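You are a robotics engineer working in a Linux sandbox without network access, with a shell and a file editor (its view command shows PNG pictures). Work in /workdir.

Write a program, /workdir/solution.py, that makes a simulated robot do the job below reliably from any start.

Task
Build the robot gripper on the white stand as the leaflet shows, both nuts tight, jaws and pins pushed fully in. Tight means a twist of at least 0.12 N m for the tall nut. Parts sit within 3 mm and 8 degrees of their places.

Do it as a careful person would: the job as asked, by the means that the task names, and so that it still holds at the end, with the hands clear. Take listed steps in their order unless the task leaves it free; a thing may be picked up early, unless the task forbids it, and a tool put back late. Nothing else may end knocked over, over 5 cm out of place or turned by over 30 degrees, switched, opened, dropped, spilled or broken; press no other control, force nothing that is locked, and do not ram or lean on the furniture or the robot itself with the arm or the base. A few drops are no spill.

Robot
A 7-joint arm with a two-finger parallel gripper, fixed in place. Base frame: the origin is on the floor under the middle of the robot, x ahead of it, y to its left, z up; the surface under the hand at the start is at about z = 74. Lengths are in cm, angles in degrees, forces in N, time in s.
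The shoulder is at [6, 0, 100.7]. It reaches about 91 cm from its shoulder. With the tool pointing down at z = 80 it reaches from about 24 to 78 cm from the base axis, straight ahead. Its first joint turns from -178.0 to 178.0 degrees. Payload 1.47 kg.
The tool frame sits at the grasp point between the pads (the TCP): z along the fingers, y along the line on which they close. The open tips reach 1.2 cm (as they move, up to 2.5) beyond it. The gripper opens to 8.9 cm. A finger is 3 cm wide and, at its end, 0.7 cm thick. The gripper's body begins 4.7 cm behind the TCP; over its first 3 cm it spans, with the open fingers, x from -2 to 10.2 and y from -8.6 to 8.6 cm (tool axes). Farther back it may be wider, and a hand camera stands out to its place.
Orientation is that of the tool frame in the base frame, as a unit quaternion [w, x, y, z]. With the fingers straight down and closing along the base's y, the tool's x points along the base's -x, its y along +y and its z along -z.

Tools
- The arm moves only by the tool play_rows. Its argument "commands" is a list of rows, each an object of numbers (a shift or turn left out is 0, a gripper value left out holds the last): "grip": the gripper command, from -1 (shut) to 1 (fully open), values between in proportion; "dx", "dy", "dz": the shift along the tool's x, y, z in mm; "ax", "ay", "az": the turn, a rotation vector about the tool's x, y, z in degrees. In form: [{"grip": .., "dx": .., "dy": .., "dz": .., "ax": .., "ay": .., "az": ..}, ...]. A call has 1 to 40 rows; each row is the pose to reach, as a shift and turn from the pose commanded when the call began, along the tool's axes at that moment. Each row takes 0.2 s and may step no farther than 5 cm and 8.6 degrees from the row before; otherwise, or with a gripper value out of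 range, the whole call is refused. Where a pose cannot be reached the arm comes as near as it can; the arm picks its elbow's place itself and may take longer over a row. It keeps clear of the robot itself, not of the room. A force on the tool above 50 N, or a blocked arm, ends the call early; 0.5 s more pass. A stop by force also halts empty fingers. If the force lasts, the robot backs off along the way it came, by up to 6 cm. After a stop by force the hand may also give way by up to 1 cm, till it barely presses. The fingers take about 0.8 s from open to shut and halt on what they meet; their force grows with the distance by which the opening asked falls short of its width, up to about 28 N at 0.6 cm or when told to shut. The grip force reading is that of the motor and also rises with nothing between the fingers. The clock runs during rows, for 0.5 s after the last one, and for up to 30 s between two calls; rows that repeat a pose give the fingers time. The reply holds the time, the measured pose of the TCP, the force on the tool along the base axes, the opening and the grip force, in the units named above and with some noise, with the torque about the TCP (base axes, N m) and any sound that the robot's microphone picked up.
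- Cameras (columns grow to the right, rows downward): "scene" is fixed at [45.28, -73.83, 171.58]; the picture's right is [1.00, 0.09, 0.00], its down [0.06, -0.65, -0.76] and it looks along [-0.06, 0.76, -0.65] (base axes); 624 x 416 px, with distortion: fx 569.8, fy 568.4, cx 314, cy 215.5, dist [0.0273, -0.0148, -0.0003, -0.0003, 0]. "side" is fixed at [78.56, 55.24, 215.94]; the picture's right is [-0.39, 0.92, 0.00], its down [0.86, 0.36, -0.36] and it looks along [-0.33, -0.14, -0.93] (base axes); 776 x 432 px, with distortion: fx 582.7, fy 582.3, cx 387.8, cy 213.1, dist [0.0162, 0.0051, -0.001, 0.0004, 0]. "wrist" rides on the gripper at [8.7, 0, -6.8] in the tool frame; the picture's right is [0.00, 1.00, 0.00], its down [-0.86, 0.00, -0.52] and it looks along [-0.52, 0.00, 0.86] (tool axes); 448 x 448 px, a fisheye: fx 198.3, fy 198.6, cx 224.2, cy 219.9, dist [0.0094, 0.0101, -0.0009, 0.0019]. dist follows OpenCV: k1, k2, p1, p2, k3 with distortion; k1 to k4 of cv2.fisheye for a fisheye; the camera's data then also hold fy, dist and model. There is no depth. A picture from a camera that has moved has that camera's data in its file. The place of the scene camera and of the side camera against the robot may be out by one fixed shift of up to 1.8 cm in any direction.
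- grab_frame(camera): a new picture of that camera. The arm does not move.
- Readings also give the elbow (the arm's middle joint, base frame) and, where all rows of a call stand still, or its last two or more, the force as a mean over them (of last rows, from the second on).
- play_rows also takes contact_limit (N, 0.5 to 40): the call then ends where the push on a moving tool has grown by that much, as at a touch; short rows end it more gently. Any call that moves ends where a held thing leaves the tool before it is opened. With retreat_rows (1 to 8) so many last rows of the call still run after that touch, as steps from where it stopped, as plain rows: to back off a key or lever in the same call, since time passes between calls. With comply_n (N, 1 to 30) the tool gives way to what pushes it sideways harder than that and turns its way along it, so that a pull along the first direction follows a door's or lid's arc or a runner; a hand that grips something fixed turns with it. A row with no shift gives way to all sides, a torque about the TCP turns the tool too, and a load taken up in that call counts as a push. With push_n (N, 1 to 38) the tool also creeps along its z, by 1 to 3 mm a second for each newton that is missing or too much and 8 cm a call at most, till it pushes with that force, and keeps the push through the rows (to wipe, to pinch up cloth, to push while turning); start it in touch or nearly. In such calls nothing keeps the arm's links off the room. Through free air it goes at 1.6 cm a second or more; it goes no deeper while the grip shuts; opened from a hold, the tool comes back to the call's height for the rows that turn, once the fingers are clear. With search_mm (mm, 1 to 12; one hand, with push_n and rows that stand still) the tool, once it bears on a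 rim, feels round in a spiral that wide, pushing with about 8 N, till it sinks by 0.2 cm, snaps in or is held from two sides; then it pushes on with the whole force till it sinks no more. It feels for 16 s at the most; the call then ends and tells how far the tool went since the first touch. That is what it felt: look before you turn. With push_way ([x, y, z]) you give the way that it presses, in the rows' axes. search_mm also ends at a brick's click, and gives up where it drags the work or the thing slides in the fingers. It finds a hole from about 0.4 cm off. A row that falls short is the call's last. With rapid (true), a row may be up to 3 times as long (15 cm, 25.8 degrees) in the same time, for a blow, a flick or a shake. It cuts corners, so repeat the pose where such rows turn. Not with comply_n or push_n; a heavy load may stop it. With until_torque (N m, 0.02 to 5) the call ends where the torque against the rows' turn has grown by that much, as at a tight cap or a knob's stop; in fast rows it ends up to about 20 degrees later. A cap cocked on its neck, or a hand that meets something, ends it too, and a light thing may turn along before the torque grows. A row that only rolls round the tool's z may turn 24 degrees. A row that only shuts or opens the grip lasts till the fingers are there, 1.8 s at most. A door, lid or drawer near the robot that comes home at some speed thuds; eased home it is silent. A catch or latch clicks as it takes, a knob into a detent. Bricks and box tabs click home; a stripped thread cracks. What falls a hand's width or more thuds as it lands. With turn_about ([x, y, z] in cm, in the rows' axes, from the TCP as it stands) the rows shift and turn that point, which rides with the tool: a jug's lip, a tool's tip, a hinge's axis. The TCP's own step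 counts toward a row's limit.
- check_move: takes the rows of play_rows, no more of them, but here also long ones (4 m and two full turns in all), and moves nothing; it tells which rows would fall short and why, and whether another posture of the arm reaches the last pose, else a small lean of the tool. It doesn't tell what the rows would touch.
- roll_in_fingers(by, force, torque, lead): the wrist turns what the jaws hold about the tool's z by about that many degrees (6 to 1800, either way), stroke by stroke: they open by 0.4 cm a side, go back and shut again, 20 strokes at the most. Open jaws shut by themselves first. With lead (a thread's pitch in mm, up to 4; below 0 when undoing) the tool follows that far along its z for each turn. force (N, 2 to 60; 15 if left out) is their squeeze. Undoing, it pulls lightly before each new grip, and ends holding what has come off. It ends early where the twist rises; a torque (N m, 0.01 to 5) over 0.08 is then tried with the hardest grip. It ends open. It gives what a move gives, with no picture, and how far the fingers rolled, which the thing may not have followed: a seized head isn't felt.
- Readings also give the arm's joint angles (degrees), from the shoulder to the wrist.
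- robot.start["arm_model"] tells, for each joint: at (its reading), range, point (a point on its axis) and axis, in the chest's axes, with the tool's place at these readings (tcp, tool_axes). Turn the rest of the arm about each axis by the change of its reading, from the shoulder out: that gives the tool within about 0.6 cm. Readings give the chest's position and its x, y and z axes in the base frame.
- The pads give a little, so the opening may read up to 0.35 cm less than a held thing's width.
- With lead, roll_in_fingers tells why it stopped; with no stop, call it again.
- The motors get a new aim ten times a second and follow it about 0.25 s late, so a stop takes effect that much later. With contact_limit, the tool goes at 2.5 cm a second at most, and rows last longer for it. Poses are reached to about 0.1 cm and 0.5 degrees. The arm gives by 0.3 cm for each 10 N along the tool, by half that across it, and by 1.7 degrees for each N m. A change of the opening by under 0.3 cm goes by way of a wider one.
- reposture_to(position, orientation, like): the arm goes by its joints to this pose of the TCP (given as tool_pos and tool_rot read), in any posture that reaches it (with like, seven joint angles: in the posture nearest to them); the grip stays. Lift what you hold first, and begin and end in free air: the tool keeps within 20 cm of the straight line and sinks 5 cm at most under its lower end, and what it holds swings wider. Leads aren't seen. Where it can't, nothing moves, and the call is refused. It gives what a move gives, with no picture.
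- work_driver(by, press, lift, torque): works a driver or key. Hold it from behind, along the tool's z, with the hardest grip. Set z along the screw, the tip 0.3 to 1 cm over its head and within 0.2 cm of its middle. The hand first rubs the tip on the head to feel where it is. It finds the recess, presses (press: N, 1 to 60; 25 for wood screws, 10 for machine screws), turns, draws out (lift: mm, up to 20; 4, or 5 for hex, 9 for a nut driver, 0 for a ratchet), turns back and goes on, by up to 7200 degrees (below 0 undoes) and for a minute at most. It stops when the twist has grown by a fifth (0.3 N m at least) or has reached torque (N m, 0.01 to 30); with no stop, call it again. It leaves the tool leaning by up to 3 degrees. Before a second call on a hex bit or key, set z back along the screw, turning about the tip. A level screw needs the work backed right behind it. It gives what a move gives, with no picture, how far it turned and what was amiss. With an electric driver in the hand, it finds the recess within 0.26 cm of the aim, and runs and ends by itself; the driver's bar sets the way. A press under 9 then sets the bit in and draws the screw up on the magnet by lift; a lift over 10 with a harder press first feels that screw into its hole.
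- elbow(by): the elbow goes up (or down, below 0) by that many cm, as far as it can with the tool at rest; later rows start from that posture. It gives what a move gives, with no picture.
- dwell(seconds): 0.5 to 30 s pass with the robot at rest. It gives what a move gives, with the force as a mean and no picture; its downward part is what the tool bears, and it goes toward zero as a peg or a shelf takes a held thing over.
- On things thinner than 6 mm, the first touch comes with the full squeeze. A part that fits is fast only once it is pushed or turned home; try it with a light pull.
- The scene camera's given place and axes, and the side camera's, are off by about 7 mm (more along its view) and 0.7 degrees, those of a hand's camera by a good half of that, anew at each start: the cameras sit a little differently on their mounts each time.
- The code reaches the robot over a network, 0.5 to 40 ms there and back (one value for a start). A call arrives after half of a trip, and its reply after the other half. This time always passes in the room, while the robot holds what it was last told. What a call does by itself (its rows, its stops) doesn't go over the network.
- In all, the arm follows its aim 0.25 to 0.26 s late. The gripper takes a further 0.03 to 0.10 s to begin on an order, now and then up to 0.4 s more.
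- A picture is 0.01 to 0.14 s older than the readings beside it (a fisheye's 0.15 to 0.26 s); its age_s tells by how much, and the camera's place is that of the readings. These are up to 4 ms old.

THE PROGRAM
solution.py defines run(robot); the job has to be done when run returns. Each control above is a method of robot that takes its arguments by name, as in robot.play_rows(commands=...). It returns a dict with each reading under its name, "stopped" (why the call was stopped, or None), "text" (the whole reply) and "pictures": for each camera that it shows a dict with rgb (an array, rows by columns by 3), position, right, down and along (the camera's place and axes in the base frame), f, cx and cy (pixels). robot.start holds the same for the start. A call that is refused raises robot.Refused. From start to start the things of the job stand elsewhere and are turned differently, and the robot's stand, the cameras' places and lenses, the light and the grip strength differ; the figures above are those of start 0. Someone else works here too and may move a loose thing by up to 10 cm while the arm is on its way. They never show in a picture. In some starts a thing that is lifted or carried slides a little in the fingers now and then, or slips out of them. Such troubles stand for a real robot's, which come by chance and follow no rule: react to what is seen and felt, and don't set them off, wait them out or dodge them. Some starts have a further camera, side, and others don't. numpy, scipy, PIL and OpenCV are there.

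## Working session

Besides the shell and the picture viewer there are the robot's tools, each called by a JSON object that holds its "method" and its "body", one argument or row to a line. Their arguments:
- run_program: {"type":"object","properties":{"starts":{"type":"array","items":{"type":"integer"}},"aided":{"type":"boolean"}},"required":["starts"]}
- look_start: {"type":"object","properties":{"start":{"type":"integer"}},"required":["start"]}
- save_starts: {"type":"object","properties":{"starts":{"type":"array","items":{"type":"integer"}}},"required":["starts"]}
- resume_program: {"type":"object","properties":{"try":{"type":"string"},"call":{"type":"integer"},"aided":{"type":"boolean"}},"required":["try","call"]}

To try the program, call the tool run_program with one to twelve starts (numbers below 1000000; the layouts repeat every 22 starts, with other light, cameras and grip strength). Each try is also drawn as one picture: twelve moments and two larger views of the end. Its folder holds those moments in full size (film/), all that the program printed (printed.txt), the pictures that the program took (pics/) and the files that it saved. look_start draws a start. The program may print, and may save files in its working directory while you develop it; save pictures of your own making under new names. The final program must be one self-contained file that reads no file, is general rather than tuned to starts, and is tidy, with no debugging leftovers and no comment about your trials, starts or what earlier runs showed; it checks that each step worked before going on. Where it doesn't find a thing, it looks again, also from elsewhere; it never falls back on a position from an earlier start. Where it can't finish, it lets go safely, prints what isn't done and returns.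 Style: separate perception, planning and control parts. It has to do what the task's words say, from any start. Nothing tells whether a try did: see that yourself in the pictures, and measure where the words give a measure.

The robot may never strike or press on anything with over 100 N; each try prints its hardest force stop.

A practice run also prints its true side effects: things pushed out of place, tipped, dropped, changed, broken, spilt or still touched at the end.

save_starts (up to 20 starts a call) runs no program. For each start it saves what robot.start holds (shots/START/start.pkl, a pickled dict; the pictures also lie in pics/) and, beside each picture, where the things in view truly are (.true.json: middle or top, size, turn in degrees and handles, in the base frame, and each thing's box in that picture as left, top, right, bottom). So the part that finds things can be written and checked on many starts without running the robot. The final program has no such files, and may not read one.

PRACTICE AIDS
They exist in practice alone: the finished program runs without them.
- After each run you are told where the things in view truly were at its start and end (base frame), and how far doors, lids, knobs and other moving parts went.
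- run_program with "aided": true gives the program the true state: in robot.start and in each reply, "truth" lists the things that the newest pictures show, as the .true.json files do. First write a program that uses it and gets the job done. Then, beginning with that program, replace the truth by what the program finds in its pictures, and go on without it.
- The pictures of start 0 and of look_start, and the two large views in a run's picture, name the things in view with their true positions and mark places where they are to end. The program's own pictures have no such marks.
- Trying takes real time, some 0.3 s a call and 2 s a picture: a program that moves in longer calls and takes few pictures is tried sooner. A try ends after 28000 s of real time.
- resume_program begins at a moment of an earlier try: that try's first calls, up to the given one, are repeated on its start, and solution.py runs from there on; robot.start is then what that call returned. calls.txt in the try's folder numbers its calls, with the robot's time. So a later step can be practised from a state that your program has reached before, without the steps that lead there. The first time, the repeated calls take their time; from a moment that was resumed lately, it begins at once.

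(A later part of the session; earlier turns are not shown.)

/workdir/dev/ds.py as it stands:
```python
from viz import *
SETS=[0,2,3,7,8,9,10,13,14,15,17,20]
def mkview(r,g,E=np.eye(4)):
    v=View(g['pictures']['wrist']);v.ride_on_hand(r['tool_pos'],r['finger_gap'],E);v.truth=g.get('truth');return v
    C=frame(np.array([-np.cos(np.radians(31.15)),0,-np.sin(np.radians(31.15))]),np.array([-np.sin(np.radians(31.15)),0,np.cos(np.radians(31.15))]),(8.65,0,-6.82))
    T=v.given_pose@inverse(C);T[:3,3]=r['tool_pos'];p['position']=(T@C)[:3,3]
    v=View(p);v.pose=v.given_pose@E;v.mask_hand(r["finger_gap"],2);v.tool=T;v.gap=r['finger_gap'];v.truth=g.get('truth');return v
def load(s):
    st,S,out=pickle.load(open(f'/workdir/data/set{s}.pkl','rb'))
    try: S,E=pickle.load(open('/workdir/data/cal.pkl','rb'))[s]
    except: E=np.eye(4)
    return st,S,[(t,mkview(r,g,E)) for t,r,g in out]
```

```bash
cd /workdir && cat src/40_arm.py src/41_builder.py dev/rec.py dev/t4.py dev/ed.py dev/show.py dev/viz.py
```

```text
# ======================================================================================
# Control
# ======================================================================================

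GAPS = (0.0, 0.82, 2.19, 4.48, 6.7, 8.9)
GRIP_COMMANDS = (-1.0, -0.8, -0.5, 0.0, 0.5, 1.0)
MOST_ROWS = 40


class Mishap(Exception):
    """Something did not go as planned; the step can be tried again."""


def pose_in(reading):
    w, x, y, z = reading["tool_rot"]
    return shift(reading["tool_pos"]) @ turn(Rotation.from_quat([x, y, z, w]).as_rotvec(degrees=True))


class Arm:
    """The robot's controls in terms of poses in the base frame."""

    def __init__(self, robot):
        self.robot, self.reading = robot, robot.start
        self.pose = pose_in(robot.start)       # as last commanded
        self.camera_error = np.eye(4)
        self.grey = None

    @property
    def measured(self):
        return pose_in(self.reading)

    @property
    def joints(self):
        return np.array(self.reading["joint angles"])

    @property
    def gap(self):
        return self.reading["finger_gap"]

    def play(self, poses, gap=None, **options):
        """Runs through poses in one call. Returns whether it was stopped on the way."""
        rows = []
        for pose in inverse(self.pose) @ poses:
            values = np.r_[10 * pose[:3, 3], rotation_vector(pose)].tolist()
            rows.append(dict(zip(("dx", "dy", "dz", "ax", "ay", "az"), values)))
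        if gap is not None:
            rows[0]["grip"] = float(np.interp(gap, GAPS, GRIP_COMMANDS))
        self.reading = self.robot.play_rows(commands=rows, **options)
        way = np.vstack([self.pose[None], line(self.pose, poses[-1], 0.01, 0.1)])
        distances, angles = separation(self.measured, way)
        if "push_n" in options or "comply_n" in options or distances.min() > 0.4:
            self.pose = self.measured
        elif self.reading["stopped"]:
            self.pose = way[(distances + 0.05 * angles).argmin()]
        else:
            self.pose = poses[-1]
        return bool(self.reading["stopped"])

    def move(self, target, step=3.0, rest=0, **options):
        """Goes straight to a pose and rests there for some rows. Returns whether it was stopped."""
        poses = np.array([*line(self.pose, target, step, 7.0), *[target] * rest])
        return any(self.play(poses[first:first + MOST_ROWS], **options)
                   for first in range(0, len(poses), MOST_ROWS))

    def set_gap(self, gap):
        self.play(self.pose[None], gap)

    def press(self, way, force, rows=5, **options):
        """Creeps along a direction till it pushes with a force."""
        self.play(np.array([self.pose] * rows), push_n=force,
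                  push_way=(way @ self.pose[:3, :3]).tolist(), **options)

    def swing_to(self, target, joints):
        """Goes by the joints to a pose, with the elbow on top or, if the robot's own body is in
        the way of that, to either side."""
        x, y, z, w = Rotation.from_matrix(target[:3, :3]).as_quat()
        for aside in (0, 30, -30, 55, -55, 80, -80):
            like = joints + aside * np.sign(joints[0]) * np.array([-1, 0, 1, 0, 0, 0, 0])
            try:
                self.reading = self.robot.reposture_to(
                    position=target[:3, 3].tolist(), orientation=[w, x, y, z], like=like.tolist())
            except self.robot.Refused:
                continue
            self.pose = self.measured if self.reading["stopped"] else target
            if self.reading["stopped"]:
                raise Mishap(self.reading["stopped"])
            return
        raise Mishap("the arm finds no way to its aim")

    def roll(self, **options):
        self.reading = self.robot.roll_in_fingers(**options)
        self.pose = self.measured
        return self.reading["text"]

    def picture(self):
        """A view from the hand's camera, once the arm has come to rest."""
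        self.reading = self.robot.dwell(seconds=0.5)
        view = View(self.robot.grab_frame(camera="wrist")["pictures"]["wrist"])
        view.ride_on_hand(self.reading["tool_pos"], self.gap, self.camera_error)
        view.grey = self.grey
        return view
ATTEMPTS = 8
SEATED = 0.17


class Builder:
    """Carries out the leaflet's steps, and checks each one by touch and by sight."""

    def __init__(self, robot):
        self.arm = Arm(robot)
        self.kinematics = Kinematics(robot.start)
        stand, _ = find_stand_roughly([View(picture) for picture in robot.start["pictures"].values()])
        self.scene = Scene(stand, stand @ shift(0, 18, TABLE_IN_STAND))
        self.planner = Planner(self.kinematics, self.scene)
        self.held = None          # the part in the hand
        self.in_hand = None       # its pose in the tool frame

    # ---- getting about

    def fly_to(self, target, detour=True):
        """Goes up, over and down to a pose in free air."""
        arm, obstacles = self.arm, Obstacles(self.scene)
        points = hand_points(round(arm.gap), 3.0)
        if self.held:
            points = np.vstack([points, apply(self.in_hand, self.held.kind.solid.points[:60])])
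        height = flight_height(self.kinematics, obstacles, arm.pose, target, points)
        if height is None:
            if not detour:
                raise Mishap("there is no free way for the arm")
            over_stand = self.scene.stand @ shift(0, -4, 25) @ turn(-90 * Z) @ DOWN
            self.fly_to(over_stand, False)
            return self.fly_to(target, False)
        for height in height + np.array([0, 2, 5, 9]):
            if arm.pose[2, 3] < height - 0.1:
                self.go(raised(arm.pose, height))
            over = raised(target, height)
            joints, _ = self.kinematics.postures(over)
            if joint_path_is_free(self.kinematics, obstacles, arm.joints, joints, points):
                break
        arm.swing_to(over, joints)
        if over[2, 3] > target[2, 3] + 0.01:
            self.go(target)

    def go(self, target, **options):
        if self.arm.move(target, **options):
            raise Mishap(self.arm.reading["stopped"])

    # ---- looking

    def look_from(self, poses):
        views = []
        if self.arm.gap < OPEN_GAP - 0.5:
            self.go(raised(self.arm.pose, self.arm.pose[2, 3] + 0.1), gap=OPEN_GAP)
        for pose in poses:
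            self.fly_to(pose)
            views.append(self.arm.picture())
        return views

    def look_at(self, point, **options):
        poses = viewpoints(self.kinematics, Obstacles(self.scene), point, **options)
        if len(poses) < 2:
            raise Mishap("the place is out of the camera's reach")
        return self.look_from(poses[::-1] if self.arm.joints[6] > 0 else poses)

    def survey(self):
        """Measures the stand and the camera's mount, and finds the leaflet and the parts."""
        scene = self.scene
        wide = self.look_from(survey_poses(self.kinematics, scene.stand))
        bench = refine(BENCH, find_stand_roughly(wide)[0], wide, (8, 6, 5, 4, 3, 3))
        scene.stand, self.arm.grey = levelled(bench), mat_grey(wide, bench)
        for view in wide:
            view.grey = self.arm.grey
        scene.leaflet = find_leaflet(wide, scene.stand)
        close = [view for slant in (12, 46)
                 for view in self.look_at(apply(scene.stand, 2 * Z), slant=slant, count=4, distance=19)]
        stand = refine(STAND, bench, close, (6, 5, 4, 4))
        (stand, *_), self.arm.camera_error = calibrate(
            [(STAND, stand), *((mat, bench) for mat in MATS)], wide + close, (6, 5, 4, 3, 3, 2, 2, 1.5, 1.5))
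        scene.stand = shift(0, 0, 0.05) @ levelled(stand)
        scene.leaflet = find_leaflet(wide, scene.stand)
        self.spot_parts(wide + close[4:])

    def spot_parts(self, views):
        for part in self.scene.parts:
            if part.pose is None and (fit := spot(part.kind, views, self.scene)):
                part.pose = fit.pose

    def locate(self, part):
        """Measures a loose part's pose from near by."""
        views = self.look_at(part.middle)
        finder = Finder(part.kind, views, self.scene, part)
        fit = finder.search(apply(part.pose, part.kind.mark), 0.5, 40 * min(1, 3 / part.kind.solid.reach),
                            [part.pose])
        note("locate", part.kind.name, fit.edges, fit.colour, *separation(fit.pose, part.pose), views=views, things=[(part.kind.name, fit.pose)])
        if fit.quality < LEAST_QUALITY:
            part.pose = None
            self.spot_parts(views)
            raise Mishap("the part is no longer where it was")
        part.pose = fit.pose

    # ---- handling

    def pick(self, part, hold):
        arm = self.arm
        self.fly_to(raised(hold.tool @ shift(-BACK_OFF * Z), FLIGHT_HEIGHT + 3))
        self.go(hold.tool @ shift(-BACK_OFF * Z), gap=hold.opening, step=1.5)
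        view = arm.picture()
        note("before", views=[view], things=[(part.kind.name, part.pose)])
        if arm.move(hold.tool, step=0.5, contact_limit=5) and separation(arm.pose, hold.tool)[0] > 0.25:
            self.go(hold.tool @ shift(-BACK_OFF * Z))
            raise Mishap("the fingers met something on their way to the part")
        arm.set_gap(0)
        note("shut", arm.gap, hold.width, (inverse(hold.tool) @ arm.measured)[:3, 3], arm.reading["ft_force"])
        if not -0.45 < arm.gap - hold.width < 0.15:
            arm.set_gap(hold.opening)
            self.go(hold.tool @ shift(-BACK_OFF * Z))
            raise Mishap("the fingers did not close on the part")
        self.held, self.in_hand = part, inverse(hold.tool) @ hold.part
        self.in_hand[[0, 2], 3] = (inverse(arm.measured) @ hold.part)[[0, 2], 3]
        part.pose = None
        self.go(shift(4 * Z) @ arm.pose, step=1.0)
        view = arm.picture()
        note("lifted", arm.gap, views=[view], things=[(part.kind.name, arm.measured @ self.in_hand)])

    def release(self, opening):
        self.held.pose, self.held = self.arm.measured @ self.in_hand, None
        self.arm.set_gap(opening)
        self.go(self.arm.pose @ shift(-BACK_OFF * Z), step=1.2)

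    def set_down(self, hold):
        goal = hold.part @ inverse(self.in_hand)
        self.fly_to(shift(1.2 * Z) @ goal)
        self.arm.move(shift(-0.3 * Z) @ goal, step=0.25, contact_limit=2.5)
        self.release(hold.opening)

    def insert(self, step, hold):
        arm, way = self.arm, step.way_in(self.scene)
        goal = hold.part @ inverse(self.in_hand)

        def short_by(distance):
            return shift(-distance * way) @ goal

        def remaining():
            return (goal[:3, 3] - arm.measured[:3, 3]) @ way

        self.fly_to(short_by(step.travel + 1))
        view = arm.picture()
        note("ready", arm.gap, views=[view], things=[(step.kind, arm.measured @ self.in_hand)])
        stopped = (arm.move(short_by(step.travel - 0.4), step=0.15, contact_limit=5)
                   or arm.move(short_by(-0.2 if step.push else 0), step=0.4, contact_limit=5))
        note("in", stopped, remaining(), arm.reading["ft_force"])
        if remaining() > SEATED:
            arm.press(way, max(step.push, 8), search_mm=3)
            note("search", arm.reading["stopped"], remaining(), arm.reading["ft_force"], arm.reading.get("heard"))
        elif step.push:
            arm.press(way, step.push)
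            note("push", remaining(), arm.reading["ft_force"], arm.reading.get("heard"))
        if step.screwed:
            arm.set_gap(2.5)
            tcp = hold.part[:3, 3] + (1.55 + tip_reach(hold.width)) * Z
            self.go(shift(tcp - goal[:3, 3]) @ goal)
            for _ in range(6):
                arm.roll(by=1800, force=15, torque=0.2, lead=1.0)
                note("roll", arm.reading["text"].split("joint angles")[1].replace("\n", "|")[-300:], (tcp - arm.measured[:3, 3]))
                if arm.reading["stopped"]:
                    break
        self.release(hold.opening)

    def check(self, step, part):
        seat = step.seat_in(self.scene)
        if step.drop:
            part.pose = seat
        views = self.look_at(part.middle, slant=step.slant)
        pose = refine(part.kind.solid, part.pose, views, hidden_by=self.scene.things(part))
        pose = min(equivalents(part.kind, pose), key=lambda pose: separation(pose, seat)[1])
        note("check", (inverse(seat) @ pose)[:3, 3], rotation_vector(inverse(seat) @ pose), views=views, things=[(step.kind, pose)])
        part.pose = pose
        return True

    def carry_out(self, step):
        for _ in range(ATTEMPTS):
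            try:
                parts = [part for part in self.scene.loose() if part.kind.name == step.kind]
                if not parts:
                    self.spot_parts(self.look_from(survey_poses(self.kinematics, self.scene.stand)))
                    continue
                part = parts[0]
                self.locate(part)
                move = self.planner.next_move(step, part)
                if move and move.part is not part:
                    self.locate(move.part)
                    move = self.planner.next_move(step, part)
                if not move:
                    raise Mishap("the hand has no room at the part")
                note("plan", move.part.kind.name, move.final, move.transfer.cost, move.transfer.take.width)
                self.pick(move.part, move.transfer.take)
                if not move.final:
                    self.set_down(move.transfer.leave)
                    continue
                self.insert(step, move.transfer.leave)
                if self.check(step, part):
                    self.scene.fitted[step.title] = part
                    return True
            except Mishap as mishap:
                print(f"{step.title}: {mishap}")
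                note("mishap", str(mishap))
                self.held = None
        return False


def run(robot):
    builder = Builder(robot)
    builder.survey()
    for step in STEPS:
        if not builder.carry_out(step):
            return
"""development harness: logs notes/calls, saves builder state before each step"""
import os;os.environ['OPENBLAS_NUM_THREADS']='1'
import lib,pickle,time,resource,numpy as np,cv2,copy
np.set_printoptions(precision=2,suppress=True,linewidth=200)
from lib import *
NAME={'adapter plate':'adapter','flat gasket':'gasket','gripper housing':'housing','return spring':'spring','gripper piston':'piston','piston sensor':'sensor','jaw guide':'guide','base jaw':'jaw','gripper finger':'finger','locking pin':'pin','finger pad':'pad','tall nut':'nut'}
def slim(v):
    d={k:x for k,x in v.__dict__.items() if k not in('tones','colour_bins','edge_distances')}
    for k in('rgb','usable'):d[k]=cv2.imencode('.png',d[k])[1]
    return d
def fat(d):
    v=View.__new__(View);v.__dict__.update(d)
    for k in('rgb','usable'):setattr(v,k,cv2.imdecode(d[k],-1))
    return v
def state(b):
    s=b.scene;return dict(stand=s.stand,leaflet=s.leaflet,poses=[p.pose for p in s.parts],fitted={k:s.parts.index(p) for k,p in s.fitted.items()},E=b.arm.camera_error,grey=b.arm.grey,pose=b.arm.pose)
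def scene_of(d):
    s=Scene(d['stand'],d['leaflet'])
    for p,T in zip(s.parts,d['poses']):p.pose=T
    s.fitted={k:s.parts[i] for k,i in d['fitted'].items()};return s
def notes(run):
    import glob
    f=open(glob.glob(f'/workdir/runs/{run}')[0]+'/notes.pkl','rb');out=[]
    while True:
        try:out.append(pickle.load(f))
        except Exception:return out
class Rec:
    def __init__(s,r):s.r=r;s.start=r.start;s.Refused=r.Refused;s.n=0;s.clock=0;s.truth=r.start.get('truth');s.f=open('rec.txt','w')
    def __getattr__(s,k):
        def call(**kw):
            a={x:(len(y) if x=='commands' else np.round(y,2).tolist() if isinstance(y,list) else y) for x,y in kw.items()}
            try:r=getattr(s.r,k)(**kw)
            except s.Refused as e:print('REFUSED',k,a,e,file=s.f,flush=True);raise
            s.n+=1;s.clock=r.get('clock',s.clock)
            if k=='grab_frame':s.truth=r.get('truth')
            print(s.n,k,a,'=>',' | '.join(l for l in r['text'].split('\n') if not l.startswith(('chest','elbow','joints allow','truth')))[:900] if k!='grab_frame' else '',file=s.f,flush=True)
            return r
        return call
def main(robot,resume=None,first=0,last=17,only=None):
    R=Rec(robot);log=open('log.txt','w');nf=open('notes.pkl','wb');st=int(os.getcwd().split('start')[-1].split('_')[0]);B=[];cnt=[0]
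    def note(tag,*a,views=None,things=(),**kw):
        t=' '.join(f'{x:.2f}' if isinstance(x,(float,np.floating)) else str(x).strip() for x in a)
        for k,T in things:
            c=[x for x in R.truth or () if NAME.get(x['name'])==k];m=apply(T,KINDS[k].solid.middle)
            if c:
                x=min(c,key=lambda x:np.linalg.norm(x['centre']-m));t+=f" TRUE{x['centre']-m} tilt {x['tilt']}/{angle_between(T[:3,2],Z):.0f}"
        print(f'#{cnt[0]} c{R.n} t{R.clock:.0f} cpu{time.process_time():.0f}',tag,t,file=log,flush=True);cnt[0]+=1
        pickle.dump(dict(tag=tag,a=a,n=R.n,views=[slim(v) for v in views or ()],things=things,truth=R.truth,state=state(B[0]) if B else None,**kw),nf);nf.flush()
    lib.note=note
    if resume:
        d=[n for n in notes(f'{resume}_start{st}*') if n['tag']=='STEP' and n['a'][0]==first][0];R.n=d['n']
        b=Builder.__new__(Builder);b.arm=Arm(R);b.kinematics=d['kin'];d=d['state'];b.scene=scene_of(d);b.scene.stand[2,3]+=.05*(resume=='008');b.planner=Planner(b.kinematics,b.scene);b.held=None
        b.arm.camera_error,b.arm.grey,b.arm.pose=d['E'],d['grey'],d['pose'];B.append(b)
    else:
        b=Builder(R);B.append(b);b.survey()
        note('survey',b.scene.stand[:3,3],b.arm.camera_error[:3,3],[p.kind.name for p in b.scene.parts if p.pose is None])
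    for i,step in enumerate(STEPS):
        if i<first:continue
        note('STEP',i,step.title,resource.getrusage(0).ru_maxrss//1000,kin=b.kinematics)
        if i>=last:break
        if not b.carry_out(step):print('FAILED',step.title);break
    note('END')
from t1 import *
def nominal(sc,step,p):p.pose=step.seat_in(sc);sc.fitted[step.title]=p
def desc(m):
    t=m.transfer;G=inverse(t.take.part)@t.take.tool
    return f"{'' if m.final else '*'}{m.part.kind.name} c{t.cost:.1f} w{t.take.width:.1f} l{angle_between(t.take.tool[:3,2],-Z):.0f}/{angle_between(t.leave.tool[:3,2],-Z):.0f}"+(f" o{t.take.opening-t.take.width:.1f}/{t.leave.opening-t.take.width:.1f} tip{apply(G,Z*tip_reach(t.take.width))}" if V else '')
if __name__=='__main__':
  V=len(sys.argv)==2
  for s in map(int,sys.argv[1:]):
    st=pickle.load(open(f'../shots/{s}/start.pkl','rb'));K=Kinematics(st)
    stand,L,g,poses=pickle.load(open(f'../data/scene{s}.pkl','rb'));sc=Scene(stand,L)
    for p,T in zip(sc.parts,poses):p.pose=T
    P=Planner(K,sc);out=[];t0=time.time()
    for p in sc.loose():
        if P.will_be_walled_in(p):t=P.set_aside(p);out.append("W"+(desc(Move(p,t)) if t else "none"));p.pose=t.leave.part if t else p.pose
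    for step in STEPS:
        c=[p for p in sc.loose() if p.kind.name==step.kind]
        if not c:nominal(sc,step,sc.parts[-1]);continue
        p=c[0]
        for i in range(4):
            t=time.time();m=P.next_move(step,p);t=time.time()-t
            if m is None:out.append(f'{step.title} NONE {t:.0f}s');break
            if V or not m.final or m.transfer.cost>5 or t>4:out.append(desc(m)+f' {t:.1f}s')
            if m.final:break
            m.part.pose=m.transfer.leave.part
        nominal(sc,step,p)
    print(s,f'{time.time()-t0:.0f}s',('\n' if V else ' | ').join(out),flush=True)
def sub(f,a,b,n=1):
    f='/workdir/src/'+f if not f.startswith('/') else f
    import glob
    f=glob.glob(f+'*')[0]
    s=open(f).read();assert s.count(a)>=1,(f,a);assert n==0 or s.count(a)==n,(f,a,s.count(a));open(f,'w').write(s.replace(a,b))
def between(f,a,b,new):
    import glob;f=glob.glob('/workdir/src/'+f+'*')[0];s=open(f).read();i=s.index(a);j=s.index(b,i) if b else len(s);open(f,'w').write(s[:i]+new+s[j:])
"""show.py RUN half px  note-indices... : crops of the notes' views with overlays"""
from viz import *
from rec import notes,fat,scene_of
def show(items,half,n,cols=None,plain=False):
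    V=[];C={}
    for run,i in items:
        N=C.setdefault(run,None) or notes(run);C[run]=N;d=N[i]
        th=[(KINDS[k].solid,T) for k,T in d['things']];c=apply(th[0][1],th[0][0].middle)
        for v in map(fat,d['views']):V.append(crop(v,c,half,n,() if plain else th,label=f"{run.split('start')[-1]}#{i} {d['tag']}"))
    sheet(V,cols or max(1,1260//n))
if __name__=='__main__':
    show([(sys.argv[1],int(i)) for i in sys.argv[4:]],abs(float(sys.argv[2])),int(sys.argv[3]),plain=float(sys.argv[2])<0)
import os
os.environ['OPENBLAS_NUM_THREADS']='1'
from lib import *
import pickle,time,sys
np.set_printoptions(precision=2,suppress=True,linewidth=200)
def crop(view,P,half,n=300,things=(),gamma=.7,label=None):
    P=np.array(P,float);z=unit(P-view.eye);x=unit(np.cross(z,Z));y=np.cross(z,x);D=np.linalg.norm(P-view.eye)
    u=(np.arange(n)-(n-1)/2)*2*half/n
    im=look_up(view.rgb,view.project(P+u[None,:,None]*x+u[:,None,None]*y),cv2.INTER_CUBIC)
    im=np.ascontiguousarray((255*(im/255.)**gamma).astype(np.uint8)[...,::-1])
    for k,(s,T) in enumerate(things):
        q=apply(T,seen_outline(s,T,view)[0])-view.eye
        uv=np.stack([q@x,q@y],-1)/(q@z)[:,None]*D*n/2/half+(n-1)/2
        for a,b in uv[(q@z)>1]:
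            if 0<=a<n-1 and 0<=b<n-1: im[int(b):int(b)+1+(n>250),int(a):int(a)+1+(n>250)]=[(0,0,255),(255,0,255),(0,255,255),(255,128,0)][k%4]
    if label is not None: cv2.putText(im,str(label),(3,13),0,.45,(0,0,0),3);cv2.putText(im,str(label),(3,13),0,.45,(255,255,255))
    return im
def sheet(V,cols,f='pics/v.png'):
    V=list(V)
    while len(V)%cols:V.append(V[0]*0)
    cv2.imwrite('/workdir/'+f,np.vstack([np.hstack(V[i:i+cols]) for i in range(0,len(V),cols)]))
SOL={'adapter plate':ADAPTER,'flat gasket':GASKET,'gripper housing':HOUSING,'return spring':SPRING,'gripper piston':PISTON,'piston sensor':SENSOR,'jaw guide':GUIDE,'base jaw':JAW,'gripper finger':FINGER,'locking pin':PIN,'finger pad':PAD,'tall nut':NUT,'nut':NUT,'stand':STAND}
def crop_ray(view,P,half,n,uv):
    P=np.array(P,float);z=unit(P-view.eye);x=unit(np.cross(z,Z));y=np.cross(z,x)
    u=(np.array(uv)-(n-1)/2)*2*half/n
    return unit(P+u[0]*x+u[1]*y-view.eye)@view.pose[:3,:3]
def tri(obs):
    A=np.zeros((3,3));b=np.zeros(3)
    for v,r in obs:
        r=v.pose[:3,:3]@r;M=np.eye(3)-np.outer(r,r);A+=M;b+=M@v.eye
    p=np.linalg.solve(A,b)
    return p,np.concatenate([np.cross(v.pose[:3,:3]@r,p-v.eye) for v,r in obs])
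```

```bash
cd /workdir && cat runs/008_start10/log.txt | cut -c1-220 | head -70; cat runs/009_start10/log.txt | cut -c1-250
```

```text
#0 c56 t72 cpu21 survey [47.   -2.04 76.95] [-0.16  0.43 -0.09] []
#1 c56 t72 cpu21 STEP 0 adapter plate 267
#2 c66 t101 cpu21 locate adapter 0.72 0.65 0.11 0.09 TRUE[-0.01  0.05  0.05] tilt 0/0
#3 c66 t101 cpu22 plan adapter True 0.47 5.60
#4 c70 t106 cpu22 before  TRUE[-0.01  0.05  0.05] tilt 0/0
#5 c72 t110 cpu22 shut 5.59 5.60 [-0.05 -0.01 -0.  ] [0.0, 0.5, 0.8]
#6 c75 t112 cpu22 lifted 5.59 TRUE[-0.01 -0.    0.11] tilt 0/0
#7 c80 t118 cpu22 ready 5.59 TRUE[-0.03  0.02  0.12] tilt 0/0
#8 c82 t122 cpu22 in True 5.21 [0.3, -0.3, -1.1]
#9 c83 t142 cpu22 search  -0.07 [0.1, -6.4, 1.2]
#10 c96 t158 cpu22 check [-0.09  0.01  0.08] [ 0.02  0.72 -0.03] TRUE[-0.    0.05 -0.03] tilt 0/1
#11 c96 t158 cpu22 STEP 1 gasket 267
#12 c105 t169 cpu22 locate gasket 0.84 0.95 0.06 0.61 TRUE[-0.02  0.05  0.03] tilt 21/21
#13 c105 t169 cpu23 plan gasket True 6.57 7.80
#14 c109 t177 cpu23 before  TRUE[-0.02  0.05  0.03] tilt 21/21
#15 c111 t181 cpu23 shut 7.74 7.80 [ 0.   -0.04 -0.13] [-1.7, -0.1, 2.0]
#16 c114 t183 cpu23 lifted 7.74 TRUE[-0.07 -0.03  0.04] tilt 21/21
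#17 c119 t190 cpu23 ready 7.68 TRUE[0.02 0.   0.03] tilt 1/0
#18 c121 t196 cpu23 in False 0.08 [1.1, -0.3, -0.7]
#19 c134 t209 cpu23 check [-0.04 -0.03  0.19] [ 0.22  0.17 -0.13] TRUE[ 0.03 -0.01 -0.04] tilt 0/0
#20 c134 t209 cpu23 STEP 2 housing 267
#21 c144 t220 cpu24 locate housing 0.73 0.68 0.09 0.68 TRUE[ 0.05  0.01 -0.03] tilt 12/13
#22 c144 t220 cpu24 plan housing True 0.37 4.80
#23 c148 t225 cpu24 before  TRUE[ 0.05  0.01 -0.03] tilt 12/13
#24 c150 t228 cpu24 shut 4.81 4.80 [-0.03  0.06  0.09] [-0.5, -0.1, 0.5]
#25 c153 t230 cpu24 lifted 4.81 TRUE[ 0.   -0.03 -0.04] tilt 12/12
#26 c158 t236 cpu24 ready 4.81 TRUE[-0.   -0.   -0.04] tilt 0/0
#27 c160 t243 cpu24 in True 0.18 [-0.3, -0.3, -2.2]
#28 c161 t260 cpu24 search  0.15 [2.2, -3.4, 3.3]
#29 c174 t275 cpu24 check [-0.09 -0.03  0.16] [-0.06  0.37 -0.6 ] TRUE[ 0.04  0.02 -0.01] tilt 0/0
#30 c174 t275 cpu24 STEP 3 sensor 267
#31 c184 t285 cpu24 locate sensor 0.60 0.63 0.15 30.94 TRUE[-0.01  0.02  0.1 ] tilt 0/0
#32 c184 t285 cpu25 plan sensor True 0.63 1.48
#33 c188 t291 cpu25 before  TRUE[-0.01  0.02  0.1 ] tilt 0/0
#34 c190 t294 cpu25 shut 1.49 1.48 [ 0.08 -0.04 -0.03] [0.0, -1.3, -1.0]
#35 c193 t296 cpu25 lifted 1.49 TRUE[-0.05  0.05  0.11] tilt 0/0
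#36 c198 t302 cpu25 ready 1.49 TRUE[-0.02  0.05  0.07] tilt 0/0
#37 c200 t306 cpu25 in True 0.12 [-1.0, 0.1, 0.8]
#38 c201 t308 cpu25 push 0.11 [-1.7, 0.1, 7.9]
#39 c215 t322 cpu25 check [0.05 0.13 0.27] [-0.09 -0.25 -5.47] TRUE[ 0.06  0.06 -0.09] tilt 0/0
#40 c215 t322 cpu25 STEP 4 spring 267
#41 c227 t335 cpu26 locate spring 0.61 0.70 0.11 10.89 TRUE[-0.    0.04  0.  ] tilt 22/19
#42 c227 t335 cpu26 plan spring True 2.22 3.00
#43 c233 t341 cpu26 before  TRUE[-0.    0.04  0.  ] tilt 22/19
#44 c235 t344 cpu26 shut 2.94 3.00 [ 0.08 -0.1  -0.17] [-0.4, 1.1, 0.8]
#45 c238 t346 cpu26 lifted 2.94 TRUE[-0.05 -0.06  0.03] tilt 22/19
#46 c243 t352 cpu26 ready 2.94 TRUE[0.01 0.   0.05] tilt 3/0
#47 c245 t355 cpu26 in False -0.06 [-0.3, 0.3, 0.3]
#48 c257 t370 cpu26 check [-0.11  0.12  2.22] [-0.1   3.53  3.26] TRUE[-0.09  0.09 -2.11] tilt 0/4
#49 c257 t370 cpu26 STEP 5 piston 267
#50 c266 t382 cpu27 locate piston 0.72 0.57 0.04 15.41 TRUE[-0.01  0.06  0.05] tilt 0/0
#51 c266 t382 cpu27 plan piston True 1.31 1.18
#52 c270 t387 cpu27 before  TRUE[-0.01  0.06  0.05] tilt 0/0
#53 c272 t390 cpu27 shut 1.15 1.18 [-0.09  0.05 -0.01] [0.8, 0.3, -0.4]
#54 c275 t393 cpu27 lifted 1.15 TRUE[-0.01 -0.01  0.05] tilt 0/0
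#55 c280 t398 cpu27 ready 1.15 TRUE[ 0.   -0.02  0.1 ] tilt 0/0
#56 c282 t402 cpu27 in True 0.12 [-0.8, -0.5, 0.1]
#57 c283 t403 cpu27 push 0.12 [-1.3, 0.5, 2.5]
#58 c295 t418 cpu27 check [0.   0.09 0.15] [ 0.36 -0.4   4.58] TRUE[-0.05  0.04 -0.01] tilt 0/1
#59 c295 t418 cpu27 STEP 6 jaw guide 267
#60 c308 t432 cpu28 locate guide 0.69 0.75 0.06 0.27 TRUE[-0.01  0.01 -0.04] tilt 6/7
#61 c308 t432 cpu29 plan guide True 2.08 3.16
#62 c313 t439 cpu29 before  TRUE[-0.01  0.01 -0.04] tilt 6/7
#63 c315 t442 cpu29 shut 3.08 3.16 [ 0.   -0.07  0.02] [-0.8, -0.3, -0.1]
#64 c318 t445 cpu29 lifted 3.08 TRUE[-0.02  0.05 -0.03] tilt 6/7
#65 c323 t450 cpu29 ready 3.08 TRUE[-0.02  0.01 -0.03] tilt 0/0
#66 c325 t455 cpu29 in True 0.20 [0.6, 0.5, -3.0]
#67 c326 t472 cpu29 search  0.15 [-2.6, 0.5, 6.5]
#68 c338 t485 cpu29 check [-0.   -0.02  0.23] [0.22 0.19 1.15] TRUE[ 0.03  0.04 -0.03] tilt 0/0
#69 c338 t485 cpu29 STEP 7 front nut 267
#0 c338 t0 cpu1 STEP 7 front nut 107
#1 c347 t496 cpu1 locate nut 0.74 0.85 0.07 7.71 TRUE[ 4.72 -1.68 -0.  ] tilt 0/0
#2 c347 t496 cpu2 plan nut True 0.11 1.60
#3 c351 t502 cpu2 before  TRUE[ 4.72 -1.68 -0.  ] tilt 0/0
#4 c353 t505 cpu2 shut 1.63 1.60 [0.01 0.09 0.01] [-0.5, -0.6, 0.6]
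#5 c356 t507 cpu2 lifted 1.63 TRUE[ 4.72 -1.63 -3.95] tilt 0/0
#6 c361 t513 cpu2 ready 1.63 TRUE[  1.22 -23.29 -10.2 ] tilt 0/0
#7 c363 t516 cpu2 in False 0.01 [-0.3, 4.1, 3.2]
#8 c364 t518 cpu2 push 0.01 [-3.2, 4.0, 5.3] None
#9 c367 t579 cpu2 roll : [-14.5, -8.2, 11.4, 143.6, 2.7, 44.7, 155.4]|elbow: [7.01, 0.8, 130.22]|chest position: [-0.0, -0.0, 100.7]|chest axes: [[1.0, 0.0, 0.0], [0.0, 1.0, 0.0], [0.0, 0.0, 1.0]]|fingers rolled: 1060.0|strokes: 7 [-0.05 -0.02  0.62]
#10 c368 t655 cpu2 roll : [-13.8, -8.2, 10.8, 144.3, 2.0, 43.5, 156.2]|elbow: [7.26, 0.56, 130.45]|chest position: [-0.0, -0.0, 100.7]|chest axes: [[1.0, 0.0, 0.0], [0.0, 1.0, 0.0], [0.0, 0.0, 1.0]]|fingers rolled: 1080.0|strokes: 8 [-0.01 -0.03  0.9
#11 c369 t702 cpu2 roll : [-0.8, -8.2, -2.1, 144.7, -0.6, 43.0, -6.5]|elbow: [6.88, 0.01, 130.43]|chest position: [-0.0, -0.0, 100.7]|chest axes: [[1.0, 0.0, 0.0], [0.0, 1.0, 0.0], [0.0, 0.0, 1.0]]|fingers rolled: 363.0|strokes: 5|stopped: the twist 
#12 c381 t715 cpu3 check [-0.02 -0.04  0.11] [-0.9  -0.24 -0.13] TRUE[  1.32 -23.29  -7.87] tilt 0/1
#13 c381 t715 cpu3 STEP 8 back nut 154
#14 c392 t728 cpu3 locate nut 0.77 0.86 0.10 3.86 TRUE[ 0.01  0.   -0.  ] tilt 0/0
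#15 c392 t728 cpu3 plan nut True 0.03 1.60
#16 c396 t734 cpu3 before  TRUE[ 0.01  0.   -0.  ] tilt 0/0
#17 c398 t737 cpu3 shut 1.64 1.60 [ 0.01 -0.01 -0.09] [-0.6, 0.4, 0.7]
#18 c401 t740 cpu3 lifted 1.64 TRUE[ 0.04 -0.06 -0.05] tilt 0/0
#19 c406 t746 cpu3 ready 1.64 TRUE[-0.02 -0.02 -0.04] tilt 0/0
#20 c408 t749 cpu3 in True 0.00 [0.3, -0.1, -0.2]
#21 c409 t751 cpu3 push 0.00 [-3.4, 0.3, 5.2] None
#22 c412 t812 cpu3 roll : [-1.0, 2.6, -1.3, 131.7, -1.1, 45.9, 148.7]|elbow: [12.69, -0.02, 129.66]|chest position: [-0.0, -0.0, 100.7]|chest axes: [[1.0, 0.0, 0.0], [0.0, 1.0, 0.0], [0.0, 0.0, 1.0]]|fingers rolled: 1050.0|strokes: 7 [ 0.03 -0.    0.
#23 c413 t880 cpu3 roll : [2.4, 3.4, -5.0, 131.1, -0.3, 46.4, 148.0]|elbow: [13.01, -0.12, 129.5]|chest position: [-0.0, -0.0, 100.7]|chest axes: [[1.0, 0.0, 0.0], [0.0, 1.0, 0.0], [0.0, 0.0, 1.0]]|fingers rolled: 1080.0|strokes: 7 [-0.02  0.1   0.93
#24 c414 t918 cpu3 roll : [0.1, 3.1, -2.7, 131.6, 0.0, 45.7, 55.9]|elbow: [12.83, -0.31, 129.67]|chest position: [-0.0, -0.0, 100.7]|chest axes: [[1.0, 0.0, 0.0], [0.0, 1.0, 0.0], [0.0, 0.0, 1.0]]|fingers rolled: 323.0|strokes: 4|stopped: the twist a
#25 c426 t931 cpu4 check [-0.02 -0.01  0.1 ] [-0.11 -0.19 -2.52] TRUE[ 0.01  0.01 -0.05] tilt 0/0
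#26 c426 t931 cpu4 STEP 9 right jaw 161
#27 c435 t942 cpu5 locate jaw 0.61 0.51 0.07 0.56 TRUE[ 0.05 -0.03 -0.  ] tilt 0/0
#28 c435 t942 cpu5 plan jaw True 0.76 2.20
#29 c439 t948 cpu5 before  TRUE[ 0.05 -0.03 -0.  ] tilt 0/0
#30 c441 t951 cpu5 shut 2.22 2.20 [-0.03  0.02 -0.04] [0.4, 0.1, 0.1]
#31 c444 t953 cpu5 lifted 2.22 TRUE[-0.02  0.02  0.07] tilt 0/0
#32 c449 t959 cpu5 ready 2.22 TRUE[ 0.02 -0.   -0.  ] tilt 0/0
#33 c451 t964 cpu5 in False -0.07 [2.3, -2.3, -0.9]
#34 c452 t966 cpu5 push -0.16 [2.0, -13.5, -0.3] None
#35 c464 t979 cpu6 check [-0.05 -0.01  0.03] [ 0.29 -0.47 -0.44] TRUE[-0.   -0.04 -0.03] tilt 0/1
#36 c464 t979 cpu6 STEP 10 left jaw 161
#37 c476 t991 cpu6 locate jaw 0.58 0.45 0.10 0.61 TRUE[-0.02  0.07 -0.  ] tilt 0/0
#38 c476 t991 cpu6 plan jaw True 1.00 2.20
#39 c480 t995 cpu6 before  TRUE[-0.02  0.07 -0.  ] tilt 0/0
#40 c482 t998 cpu6 shut 2.21 2.20 [0.01 0.05 0.01] [0.2, -0.5, 0.4]
#41 c485 t1001 cpu6 lifted 2.21 TRUE[ 0.03  0.   -0.03] tilt 0/0
#42 c490 t1006 cpu7 ready 2.21 TRUE[-0.02 -0.01 -0.03] tilt 0/0
#43 c492 t1010 cpu7 in False -0.08 [-1.3, 3.1, 1.3]
#44 c493 t1012 cpu7 push -0.19 [-0.5, 13.2, 2.4] None
#45 c505 t1025 cpu7 check [-0.03 -0.03 -0.03] [-0.53 -0.45  0.75] TRUE[-0.04 -0.02  0.02] tilt 0/1
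#46 c505 t1025 cpu7 STEP 11 right finger 163
#47 c514 t1036 cpu8 locate finger 0.71 0.78 0.10 1.14 TRUE[-0.   -0.04 -0.05] tilt 0/0
#48 c514 t1036 cpu8 plan finger True 0.13 2.10
#49 c518 t1040 cpu8 before  TRUE[-0.   -0.04 -0.05] tilt 0/0
#50 c520 t1043 cpu8 shut 2.07 2.10 [-0.09  0.11 -0.05] [0.1, 0.3, 0.9]
#51 c523 t1045 cpu8 lifted 2.07 TRUE[ 0.04 -0.05  0.03] tilt 0/0
#52 c528 t1052 cpu8 ready 2.07 TRUE[ 0.    0.08 -0.03] tilt 0/0
#53 c530 t1056 cpu8 in False -0.05 [-0.5, 0.3, 1.8]
#54 c531 t1058 cpu8 push -0.05 [-2.8, 0.6, 11.1] None
#55 c543 t1070 cpu8 check [ 0.01  0.02 -0.02] [0.26 0.53 0.02] TRUE[-0.02  0.02 -0.01] tilt 0/1
#56 c543 t1070 cpu8 STEP 12 left finger 168
#57 c552 t1083 cpu9 locate finger 0.71 0.42 0.09 0.02 TRUE[-0.06  0.06 -0.  ] tilt 90/90
#58 c552 t1083 cpu9 plan finger False 5.25 2.10
#59 c556 t1088 cpu9 before  TRUE[-0.06  0.06 -0.  ] tilt 90/90
#60 c558 t1091 cpu9 shut 2.09 2.10 [-0.05 -0.05  0.03] [-0.2, -0.3, -0.4]
#61 c561 t1093 cpu9 lifted 2.09 TRUE[-0.02  0.01 -0.01] tilt 90/90
#62 c562 t1094 cpu9 mishap the arm finds no way to its aim
#63 c602 t1149 cpu11 locate finger 0.67 0.51 0.08 0.18 TRUE[ 0.01  0.05 -0.  ] tilt 90/90
#64 c602 t1149 cpu11 plan finger True 4.94 2.10
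#65 c608 t1157 cpu11 before  TRUE[ 0.01  0.05 -0.  ] tilt 90/90
#66 c610 t1160 cpu11 shut 2.07 2.10 [0.03 0.   0.1 ] [0.0, -0.3, -0.3]
#67 c613 t1162 cpu11 lifted 2.07 TRUE[-0.04  0.02 -0.04] tilt 90/90
#68 c614 t1165 cpu11 mishap the arm finds no way to its aim
#69 c654 t1218 cpu13 locate finger 0.75 0.76 0.05 0.01 TRUE[ 0.05  0.06 -0.05] tilt 90/90
#70 c654 t1218 cpu14 plan finger False 5.10 2.20
#71 c660 t1226 cpu14 before  TRUE[ 0.05  0.06 -0.05] tilt 90/90
#72 c662 t1229 cpu14 shut 2.18 2.20 [-0.04 -0.03 -0.03] [-0.1, -0.5, 0.8]
#73 c665 t1231 cpu14 lifted 2.18 TRUE[-0.05  0.05 -0.03] tilt 90/90
#74 c682 t1256 cpu14 locate finger 0.66 0.77 0.04 1.11 TRUE[-0.04  0.01 -0.05] tilt 0/0
#75 c682 t1256 cpu14 plan finger True 0.11 2.10
#76 c686 t1260 cpu14 before  TRUE[-0.04  0.01 -0.05] tilt 0/0
#77 c688 t1263 cpu14 shut 2.14 2.10 [ 0.08 -0.02  0.05] [-0.9, -0.8, 1.5]
#78 c691 t1265 cpu15 lifted 2.14 TRUE[-0.02 -0.03  0.03] tilt 0/0
#79 c696 t1273 cpu15 ready 2.14 TRUE[-0.01 -0.02  0.01] tilt 0/0
#80 c697 t1276 cpu15 in True 1.43 [0.2, -0.4, -0.3]
#81 c698 t1294 cpu15 search None 0.02 [-2.3, -4.8, 9.7] None
#82 c710 t1306 cpu15 check [ 0.17 -0.02  0.04] [-0.25  0.51 -0.56] TRUE[ 0.04 -0.03 -0.01] tilt 0/1
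#83 c710 t1306 cpu15 STEP 13 right pin 198
#84 c724 t1323 cpu16 locate pin 0.62 0.83 0.11 21.95 TRUE[-0.05 -0.03  0.01] tilt 0/90
#85 c724 t1323 cpu16 plan pin True 2.04 1.38
#86 c730 t1329 cpu16 before  TRUE[-0.05 -0.03  0.01] tilt 0/90
#87 c732 t1332 cpu16 shut 1.40 1.38 [0.   0.1  0.07] [-0.1, 0.1, 0.2]
#88 c735 t1335 cpu16 lifted 1.40 TRUE[ 0.05  0.01 -0.04] tilt 2/90
#89 c740 t1341 cpu16 ready 1.40 TRUE[ 0.03  0.04 -0.02] tilt 17/90
#90 c742 t1345 cpu16 in True -0.10 [-0.9, -0.8, 0.0]
#91 c743 t1347 cpu16 push -0.18 [-13.1, -1.3, 7.8] None
#92 c759 t1363 cpu16 check [-0.08 -0.08  0.1 ] [-0.31 -0.03 -0.  ] TRUE[ 0.07 -0.08  0.07] tilt 34/90
#93 c759 t1363 cpu16 STEP 14 left pin 198
#94 c772 t1377 cpu17 locate pin 0.57 0.44 0.15 12.48 TRUE[0.02 0.07 0.01] tilt 124/90
#95 c772 t1377 cpu17 plan pin False 6.87 1.38
#96 c777 t1384 cpu17 before  TRUE[0.02 0.07 0.01] tilt 124/90
#97 c779 t1387 cpu17 shut 1.40 1.38 [-0.04  0.02  0.03] [0.4, -0.4, -0.3]
#98 c782 t1389 cpu17 lifted 1.40 TRUE[-0.01  0.05 -0.08] tilt 124/90
#99 c800 t1412 cpu18 locate pin 0.69 0.70 0.19 23.80 TRUE[-0.09  0.    0.01] tilt 124/90
#100 c800 t1412 cpu18 plan pin True 2.33 1.38
#101 c804 t1416 cpu18 before  TRUE[-0.09  0.    0.01] tilt 124/90
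#102 c806 t1419 cpu18 shut 1.36 1.38 [-0.06 -0.08 -0.01] [0.7, 0.3, 0.3]
#103 c809 t1422 cpu18 lifted 1.36 TRUE[0.   0.01 0.08] tilt 123/90
#104 c814 t1430 cpu18 ready 1.36 TRUE[ 0.02 -0.06  0.06] tilt 109/90
#105 c816 t1435 cpu18 in True 0.00 [-1.0, 0.1, 0.6]
#106 c817 t1436 cpu18 push -0.14 [-13.8, -0.3, 7.6] None
#107 c833 t1453 cpu19 check [0.   0.05 0.06] [ 2.29  2.91 -0.06] TRUE[-0.02  0.02  0.01] tilt 101/92
#108 c833 t1453 cpu19 STEP 15 right pad 198
#109 c844 t1467 cpu20 locate pad 0.80 0.90 0.07 1.06 TRUE[ 0.05 -0.01 -0.  ] tilt 0/0
#110 c844 t1467 cpu20 plan pad True 0.09 2.20
#111 c848 t1472 cpu20 before  TRUE[-4.95 -8.21 -0.  ] tilt 0/0
#112 c850 t1475 cpu20 shut 0.01 2.20 [ 0.01 -0.04 -0.  ] [0.7, -0.1, 0.3]
#113 c852 t1477 cpu20 mishap the fingers did not close on the part
#114 c863 t1490 cpu20 locate pad 0.01 -1.00 1.34 116.22 TRUE[-4.87 -7.53 -0.57] tilt 0/75
#115 c863 t1490 cpu21 mishap the part is no longer where it was
#116 c872 t1502 cpu21 locate pad 0.80 0.95 0.08 0.24 TRUE[ 0.05  0.02 -0.  ] tilt 0/0
#117 c872 t1502 cpu21 plan pad True 0.09 2.20
#118 c876 t1507 cpu21 before  TRUE[ 0.05  0.02 -0.  ] tilt 0/0
#119 c878 t1510 cpu21 shut 2.18 2.20 [ 0.08 -0.05  0.09] [-0.8, 0.7, 1.1]
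#120 c881 t1512 cpu21 lifted 2.18 TRUE[ 0.03  0.05 -0.03] tilt 0/0
#121 c886 t1519 cpu22 ready 2.18 TRUE[-0.01 -0.01 -0.01] tilt 0/0
#122 c888 t1523 cpu22 in False 0.01 [-0.8, -0.5, 4.2]
#123 c889 t1524 cpu22 push -0.00 [-3.2, -0.4, 13.8] None
#124 c901 t1536 cpu22 check [-0.01  0.03 -0.04] [-0.32  1.15 -0.54] TRUE[ 0.04 -0.05 -0.02] tilt 0/1
#125 c901 t1536 cpu22 STEP 16 left pad 198
#126 c910 t1547 cpu22 locate pad 0.80 0.82 0.11 0.58 TRUE[ 0.05 -0.02 -0.  ] tilt 0/0
#127 c910 t1547 cpu23 plan pad True 0.30 2.20
#128 c914 t1553 cpu23 before  TRUE[ 0.05 -0.02 -0.  ] tilt 0/0
#129 c916 t1557 cpu23 shut 2.21 2.20 [-0.09  0.02  0.07] [-0.4, -0.4, -0.9]
#130 c919 t1559 cpu23 lifted 2.21 TRUE[ 0.05  0.02 -0.03] tilt 0/0
#131 c924 t1565 cpu23 ready 2.21 TRUE[-0.02  0.09 -0.02] tilt 0/0
#132 c926 t1569 cpu23 in False -0.00 [-0.3, 0.4, 3.0]
#133 c927 t1570 cpu23 push -0.01 [-3.0, 0.9, 13.1] None
#134 c939 t1584 cpu23 check [-0.05 -0.02 -0.03] [-0.6   0.19  0.31] TRUE[-0.   -0.   -0.04] tilt 0/1
#135 c939 t1584 cpu23 END 
```

```bash
cd /workdir && grep -n -i "refused" runs/*/rec.txt | cut -c1-400 | head; tail -5 runs/008_start9/log.txt | cut -c1-300; sed -n 100,104p runs/009_start10/rec.txt | cut -c1-700; ls data shots pics | head -80; cat dev/t1.py
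```

```text
runs/009_start10/rec.txt:225:REFUSED reposture_to {'position': [50.21, -20.99, 91.24], 'orientation': [0.13, 0.84, -0.22, 0.48], 'like': [-19.73, 8.23, 0.0, 159.94, 11.88, -48.39, -2.8]} it found no way there; nothing moved
runs/009_start10/rec.txt:226:REFUSED reposture_to {'position': [50.21, -20.99, 91.24], 'orientation': [0.13, 0.84, -0.22, 0.48], 'like': [10.27, 8.23, -30.0, 159.94, 11.88, -48.39, -2.8]} it found no way there; nothing moved
runs/009_start10/rec.txt:227:REFUSED reposture_to {'position': [50.21, -20.99, 91.24], 'orientation': [0.13, 0.84, -0.22, 0.48], 'like': [-49.73, 8.23, 30.0, 159.94, 11.88, -48.39, -2.8]} it found no way there; nothing moved
runs/009_start10/rec.txt:228:REFUSED reposture_to {'position': [50.21, -20.99, 91.24], 'orientation': [0.13, 0.84, -0.22, 0.48], 'like': [35.27, 8.23, -55.0, 159.94, 11.88, -48.39, -2.8]} it found no way there; nothing moved
runs/009_start10/rec.txt:229:REFUSED reposture_to {'position': [50.21, -20.99, 91.24], 'orientation': [0.13, 0.84, -0.22, 0.48], 'like': [-74.73, 8.23, 55.0, 159.94, 11.88, -48.39, -2.8]} it found no way there; nothing moved
runs/009_start10/rec.txt:230:REFUSED reposture_to {'position': [50.21, -20.99, 91.24], 'orientation': [0.13, 0.84, -0.22, 0.48], 'like': [60.27, 8.23, -80.0, 159.94, 11.88, -48.39, -2.8]} it found no way there; nothing moved
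runs/009_start10/rec.txt:231:REFUSED reposture_to {'position': [50.21, -20.99, 91.24], 'orientation': [0.13, 0.84, -0.22, 0.48], 'like': [-99.73, 8.23, 80.0, 159.94, 11.88, -48.39, -2.8]} it found no way there; nothing moved
runs/009_start10/rec.txt:284:REFUSED reposture_to {'position': [46.89, 2.21, 102.14], 'orientation': [0.28, 0.64, 0.66, -0.27], 'like': [25.72, -3.22, 0.0, 118.55, -40.37, 87.44, -55.89]} it found no way there; nothing moved
runs/009_start10/rec.txt:285:REFUSED reposture_to {'position': [46.89, 2.21, 102.14], 'orientation': [0.28, 0.64, 0.66, -0.27], 'like': [-4.28, -3.22, 30.0, 118.55, -40.37, 87.44, -55.89]} it found no way there; nothing moved
runs/009_start10/rec.txt:286:REFUSED reposture_to {'position': [46.89, 2.21, 102.14], 'orientation': [0.28, 0.64, 0.66, -0.27], 'like': [55.72, -3.22, -30.0, 118.55, -40.37, 87.44, -55.89]} it found no way there; nothing moved
#98 c477 t621 cpu34 mishap there is no free way for the arm
#99 c486 t631 cpu34 locate nut 0.69 0.82 0.01 113.14 TRUE[ 0.15 -6.01  0.05] tilt 0/0
#100 c486 t631 cpu34 plan nut True 2.31 1.60
#101 c487 t635 cpu34 mishap there is no free way for the arm
#102 c487 t635 cpu34 END 
438 dwell {'seconds': 0.5} => clock: 947.7 | tool_pos: [46.78, -50.06, 81.75] | tool_rot: [-0.001, 0.902, -0.433, 0.0] | ft_force: [0.5, 0.8, -0.1] | mean force: [-0.1, 0.05, 0.1] | torque: [-0.01, 0.01, 0.02] | finger_gap: 3.45 | grip_force: 0.1 | joint angles: [-50.9, 43.4, 0.0, 79.2, 0.1, 57.4, 0.4]
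439 grab_frame {'camera': 'wrist'} => 
440 play_rows {'commands': 8, 'contact_limit': 5} => clock: 949.9 | tool_pos: [46.78, -50.17, 78.26] | tool_rot: [-0.001, 0.902, -0.433, 0.0] | ft_force: [0.7, -0.3, -1.3] | torque: [-0.01, 0.03, 0.03] | finger_gap: 3.45 | grip_force: 0.0 | joint angles: [-50.8, 46.6, -0.2, 79.9, 0.2, 53.6, 0.3]
441 play_rows {'commands': 1} => clock: 951.0 | tool_pos: [46.77, -50.15, 78.22] | tool_rot: [-0.001, 0.902, -0.433, 0.0] | ft_force: [0.4, 0.1, 0.1] | mean force: [-0.15, 0.14, -0.41] | torque: [0.02, 0.01, 0.0] | finger_gap: 2.22 | grip_force: 28.0 | joint angles: [-50.8, 46.6, -0.2, 79.9, 0.2, 53.6, 0.3]
442 play_rows {'commands': 4} => clock: 952.3 | tool_pos: [46.8, -50.1, 82.03] | tool_rot: [-0.001, 0.901, -0.433, 0.0] | ft_force: [0.0, 0.3, -0.9] | torque: [0.01, -0.02, 0.0] | finger_gap: 2.22 | grip_force: 27.2 | joint angles: [-50.6, 43.3, -0.3, 78.9, 0.4, 57.9, 0.2]
data:
cal.pkl
col.pkl
leaf.pkl
mount.pkl
parts.pkl
scene0.pkl
scene10.pkl
scene13.pkl
scene14.pkl
scene15.pkl
scene17.pkl
scene2.pkl
scene20.pkl
scene3.pkl
scene7.pkl
scene8.pkl
scene9.pkl
set0.pkl
set10.pkl
set13.pkl
set14.pkl
set15.pkl
set17.pkl
set2.pkl
set20.pkl
set3.pkl
set7.pkl
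set8.pkl
set9.pkl
side11.pkl
side6.pkl

pics:
leafA.png
leafB.png
m_scene.png
pA.png
pB.png
v.png

shots:
0
1
10
11
12
13
14
15
16
17
18
19
2
20
21
22
23
3
4
5
6
7
8
9
from ds import *
import resource
NAME={'adapter plate':'adapter','flat gasket':'gasket','gripper housing':'housing','return spring':'spring','gripper piston':'piston','piston sensor':'sensor','jaw guide':'guide','base jaw':'jaw','gripper finger':'finger','locking pin':'pin','finger pad':'pad','tall nut':'nut'}
if __name__=='__main__':
  for s in map(int,sys.argv[1:]):
    st,S,vs=load(s);t0=time.time()
    sv=[v for t,v in vs if t=='survey'];cv=[v for t,v in vs if t=='stand'];del vs
    sc=Scene(levelled(S));g=mat_grey(sv,S)
    for v in sv+cv:v.grey=g
    sc.leaflet=find_leaflet(sv,sc.stand);L=inverse(S)@sc.leaflet
    txt=[]
    for p in sc.parts:
        t=time.time();f=spot(p.kind,sv+cv[::2],sc)
        if f is None:txt.append(f'{p.kind.name} MISSING');continue
        p.pose=f.pose
        d=min(np.linalg.norm(p.middle-t['centre']) for t in st['truth'] if NAME[t['name']]==p.kind.name)
        if f.quality<.62 or (d>.3 and not(p.kind.name=='nut' and d>3)):txt.append(f'{p.kind.name} d{d:.1f} e{f.edges:.2f} c{f.colour:.2f} {time.time()-t:.0f}s')
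    print(s,g,L[:2,3],rotation_vector(L)[2].round(),f'{time.time()-t0:.0f}s',resource.getrusage(0).ru_maxrss//1000,' | '.join(txt),flush=True)
    pickle.dump((sc.stand,sc.leaflet,g,[p.pose for p in sc.parts]),open(f'../data/scene{s}.pkl','wb'))
```

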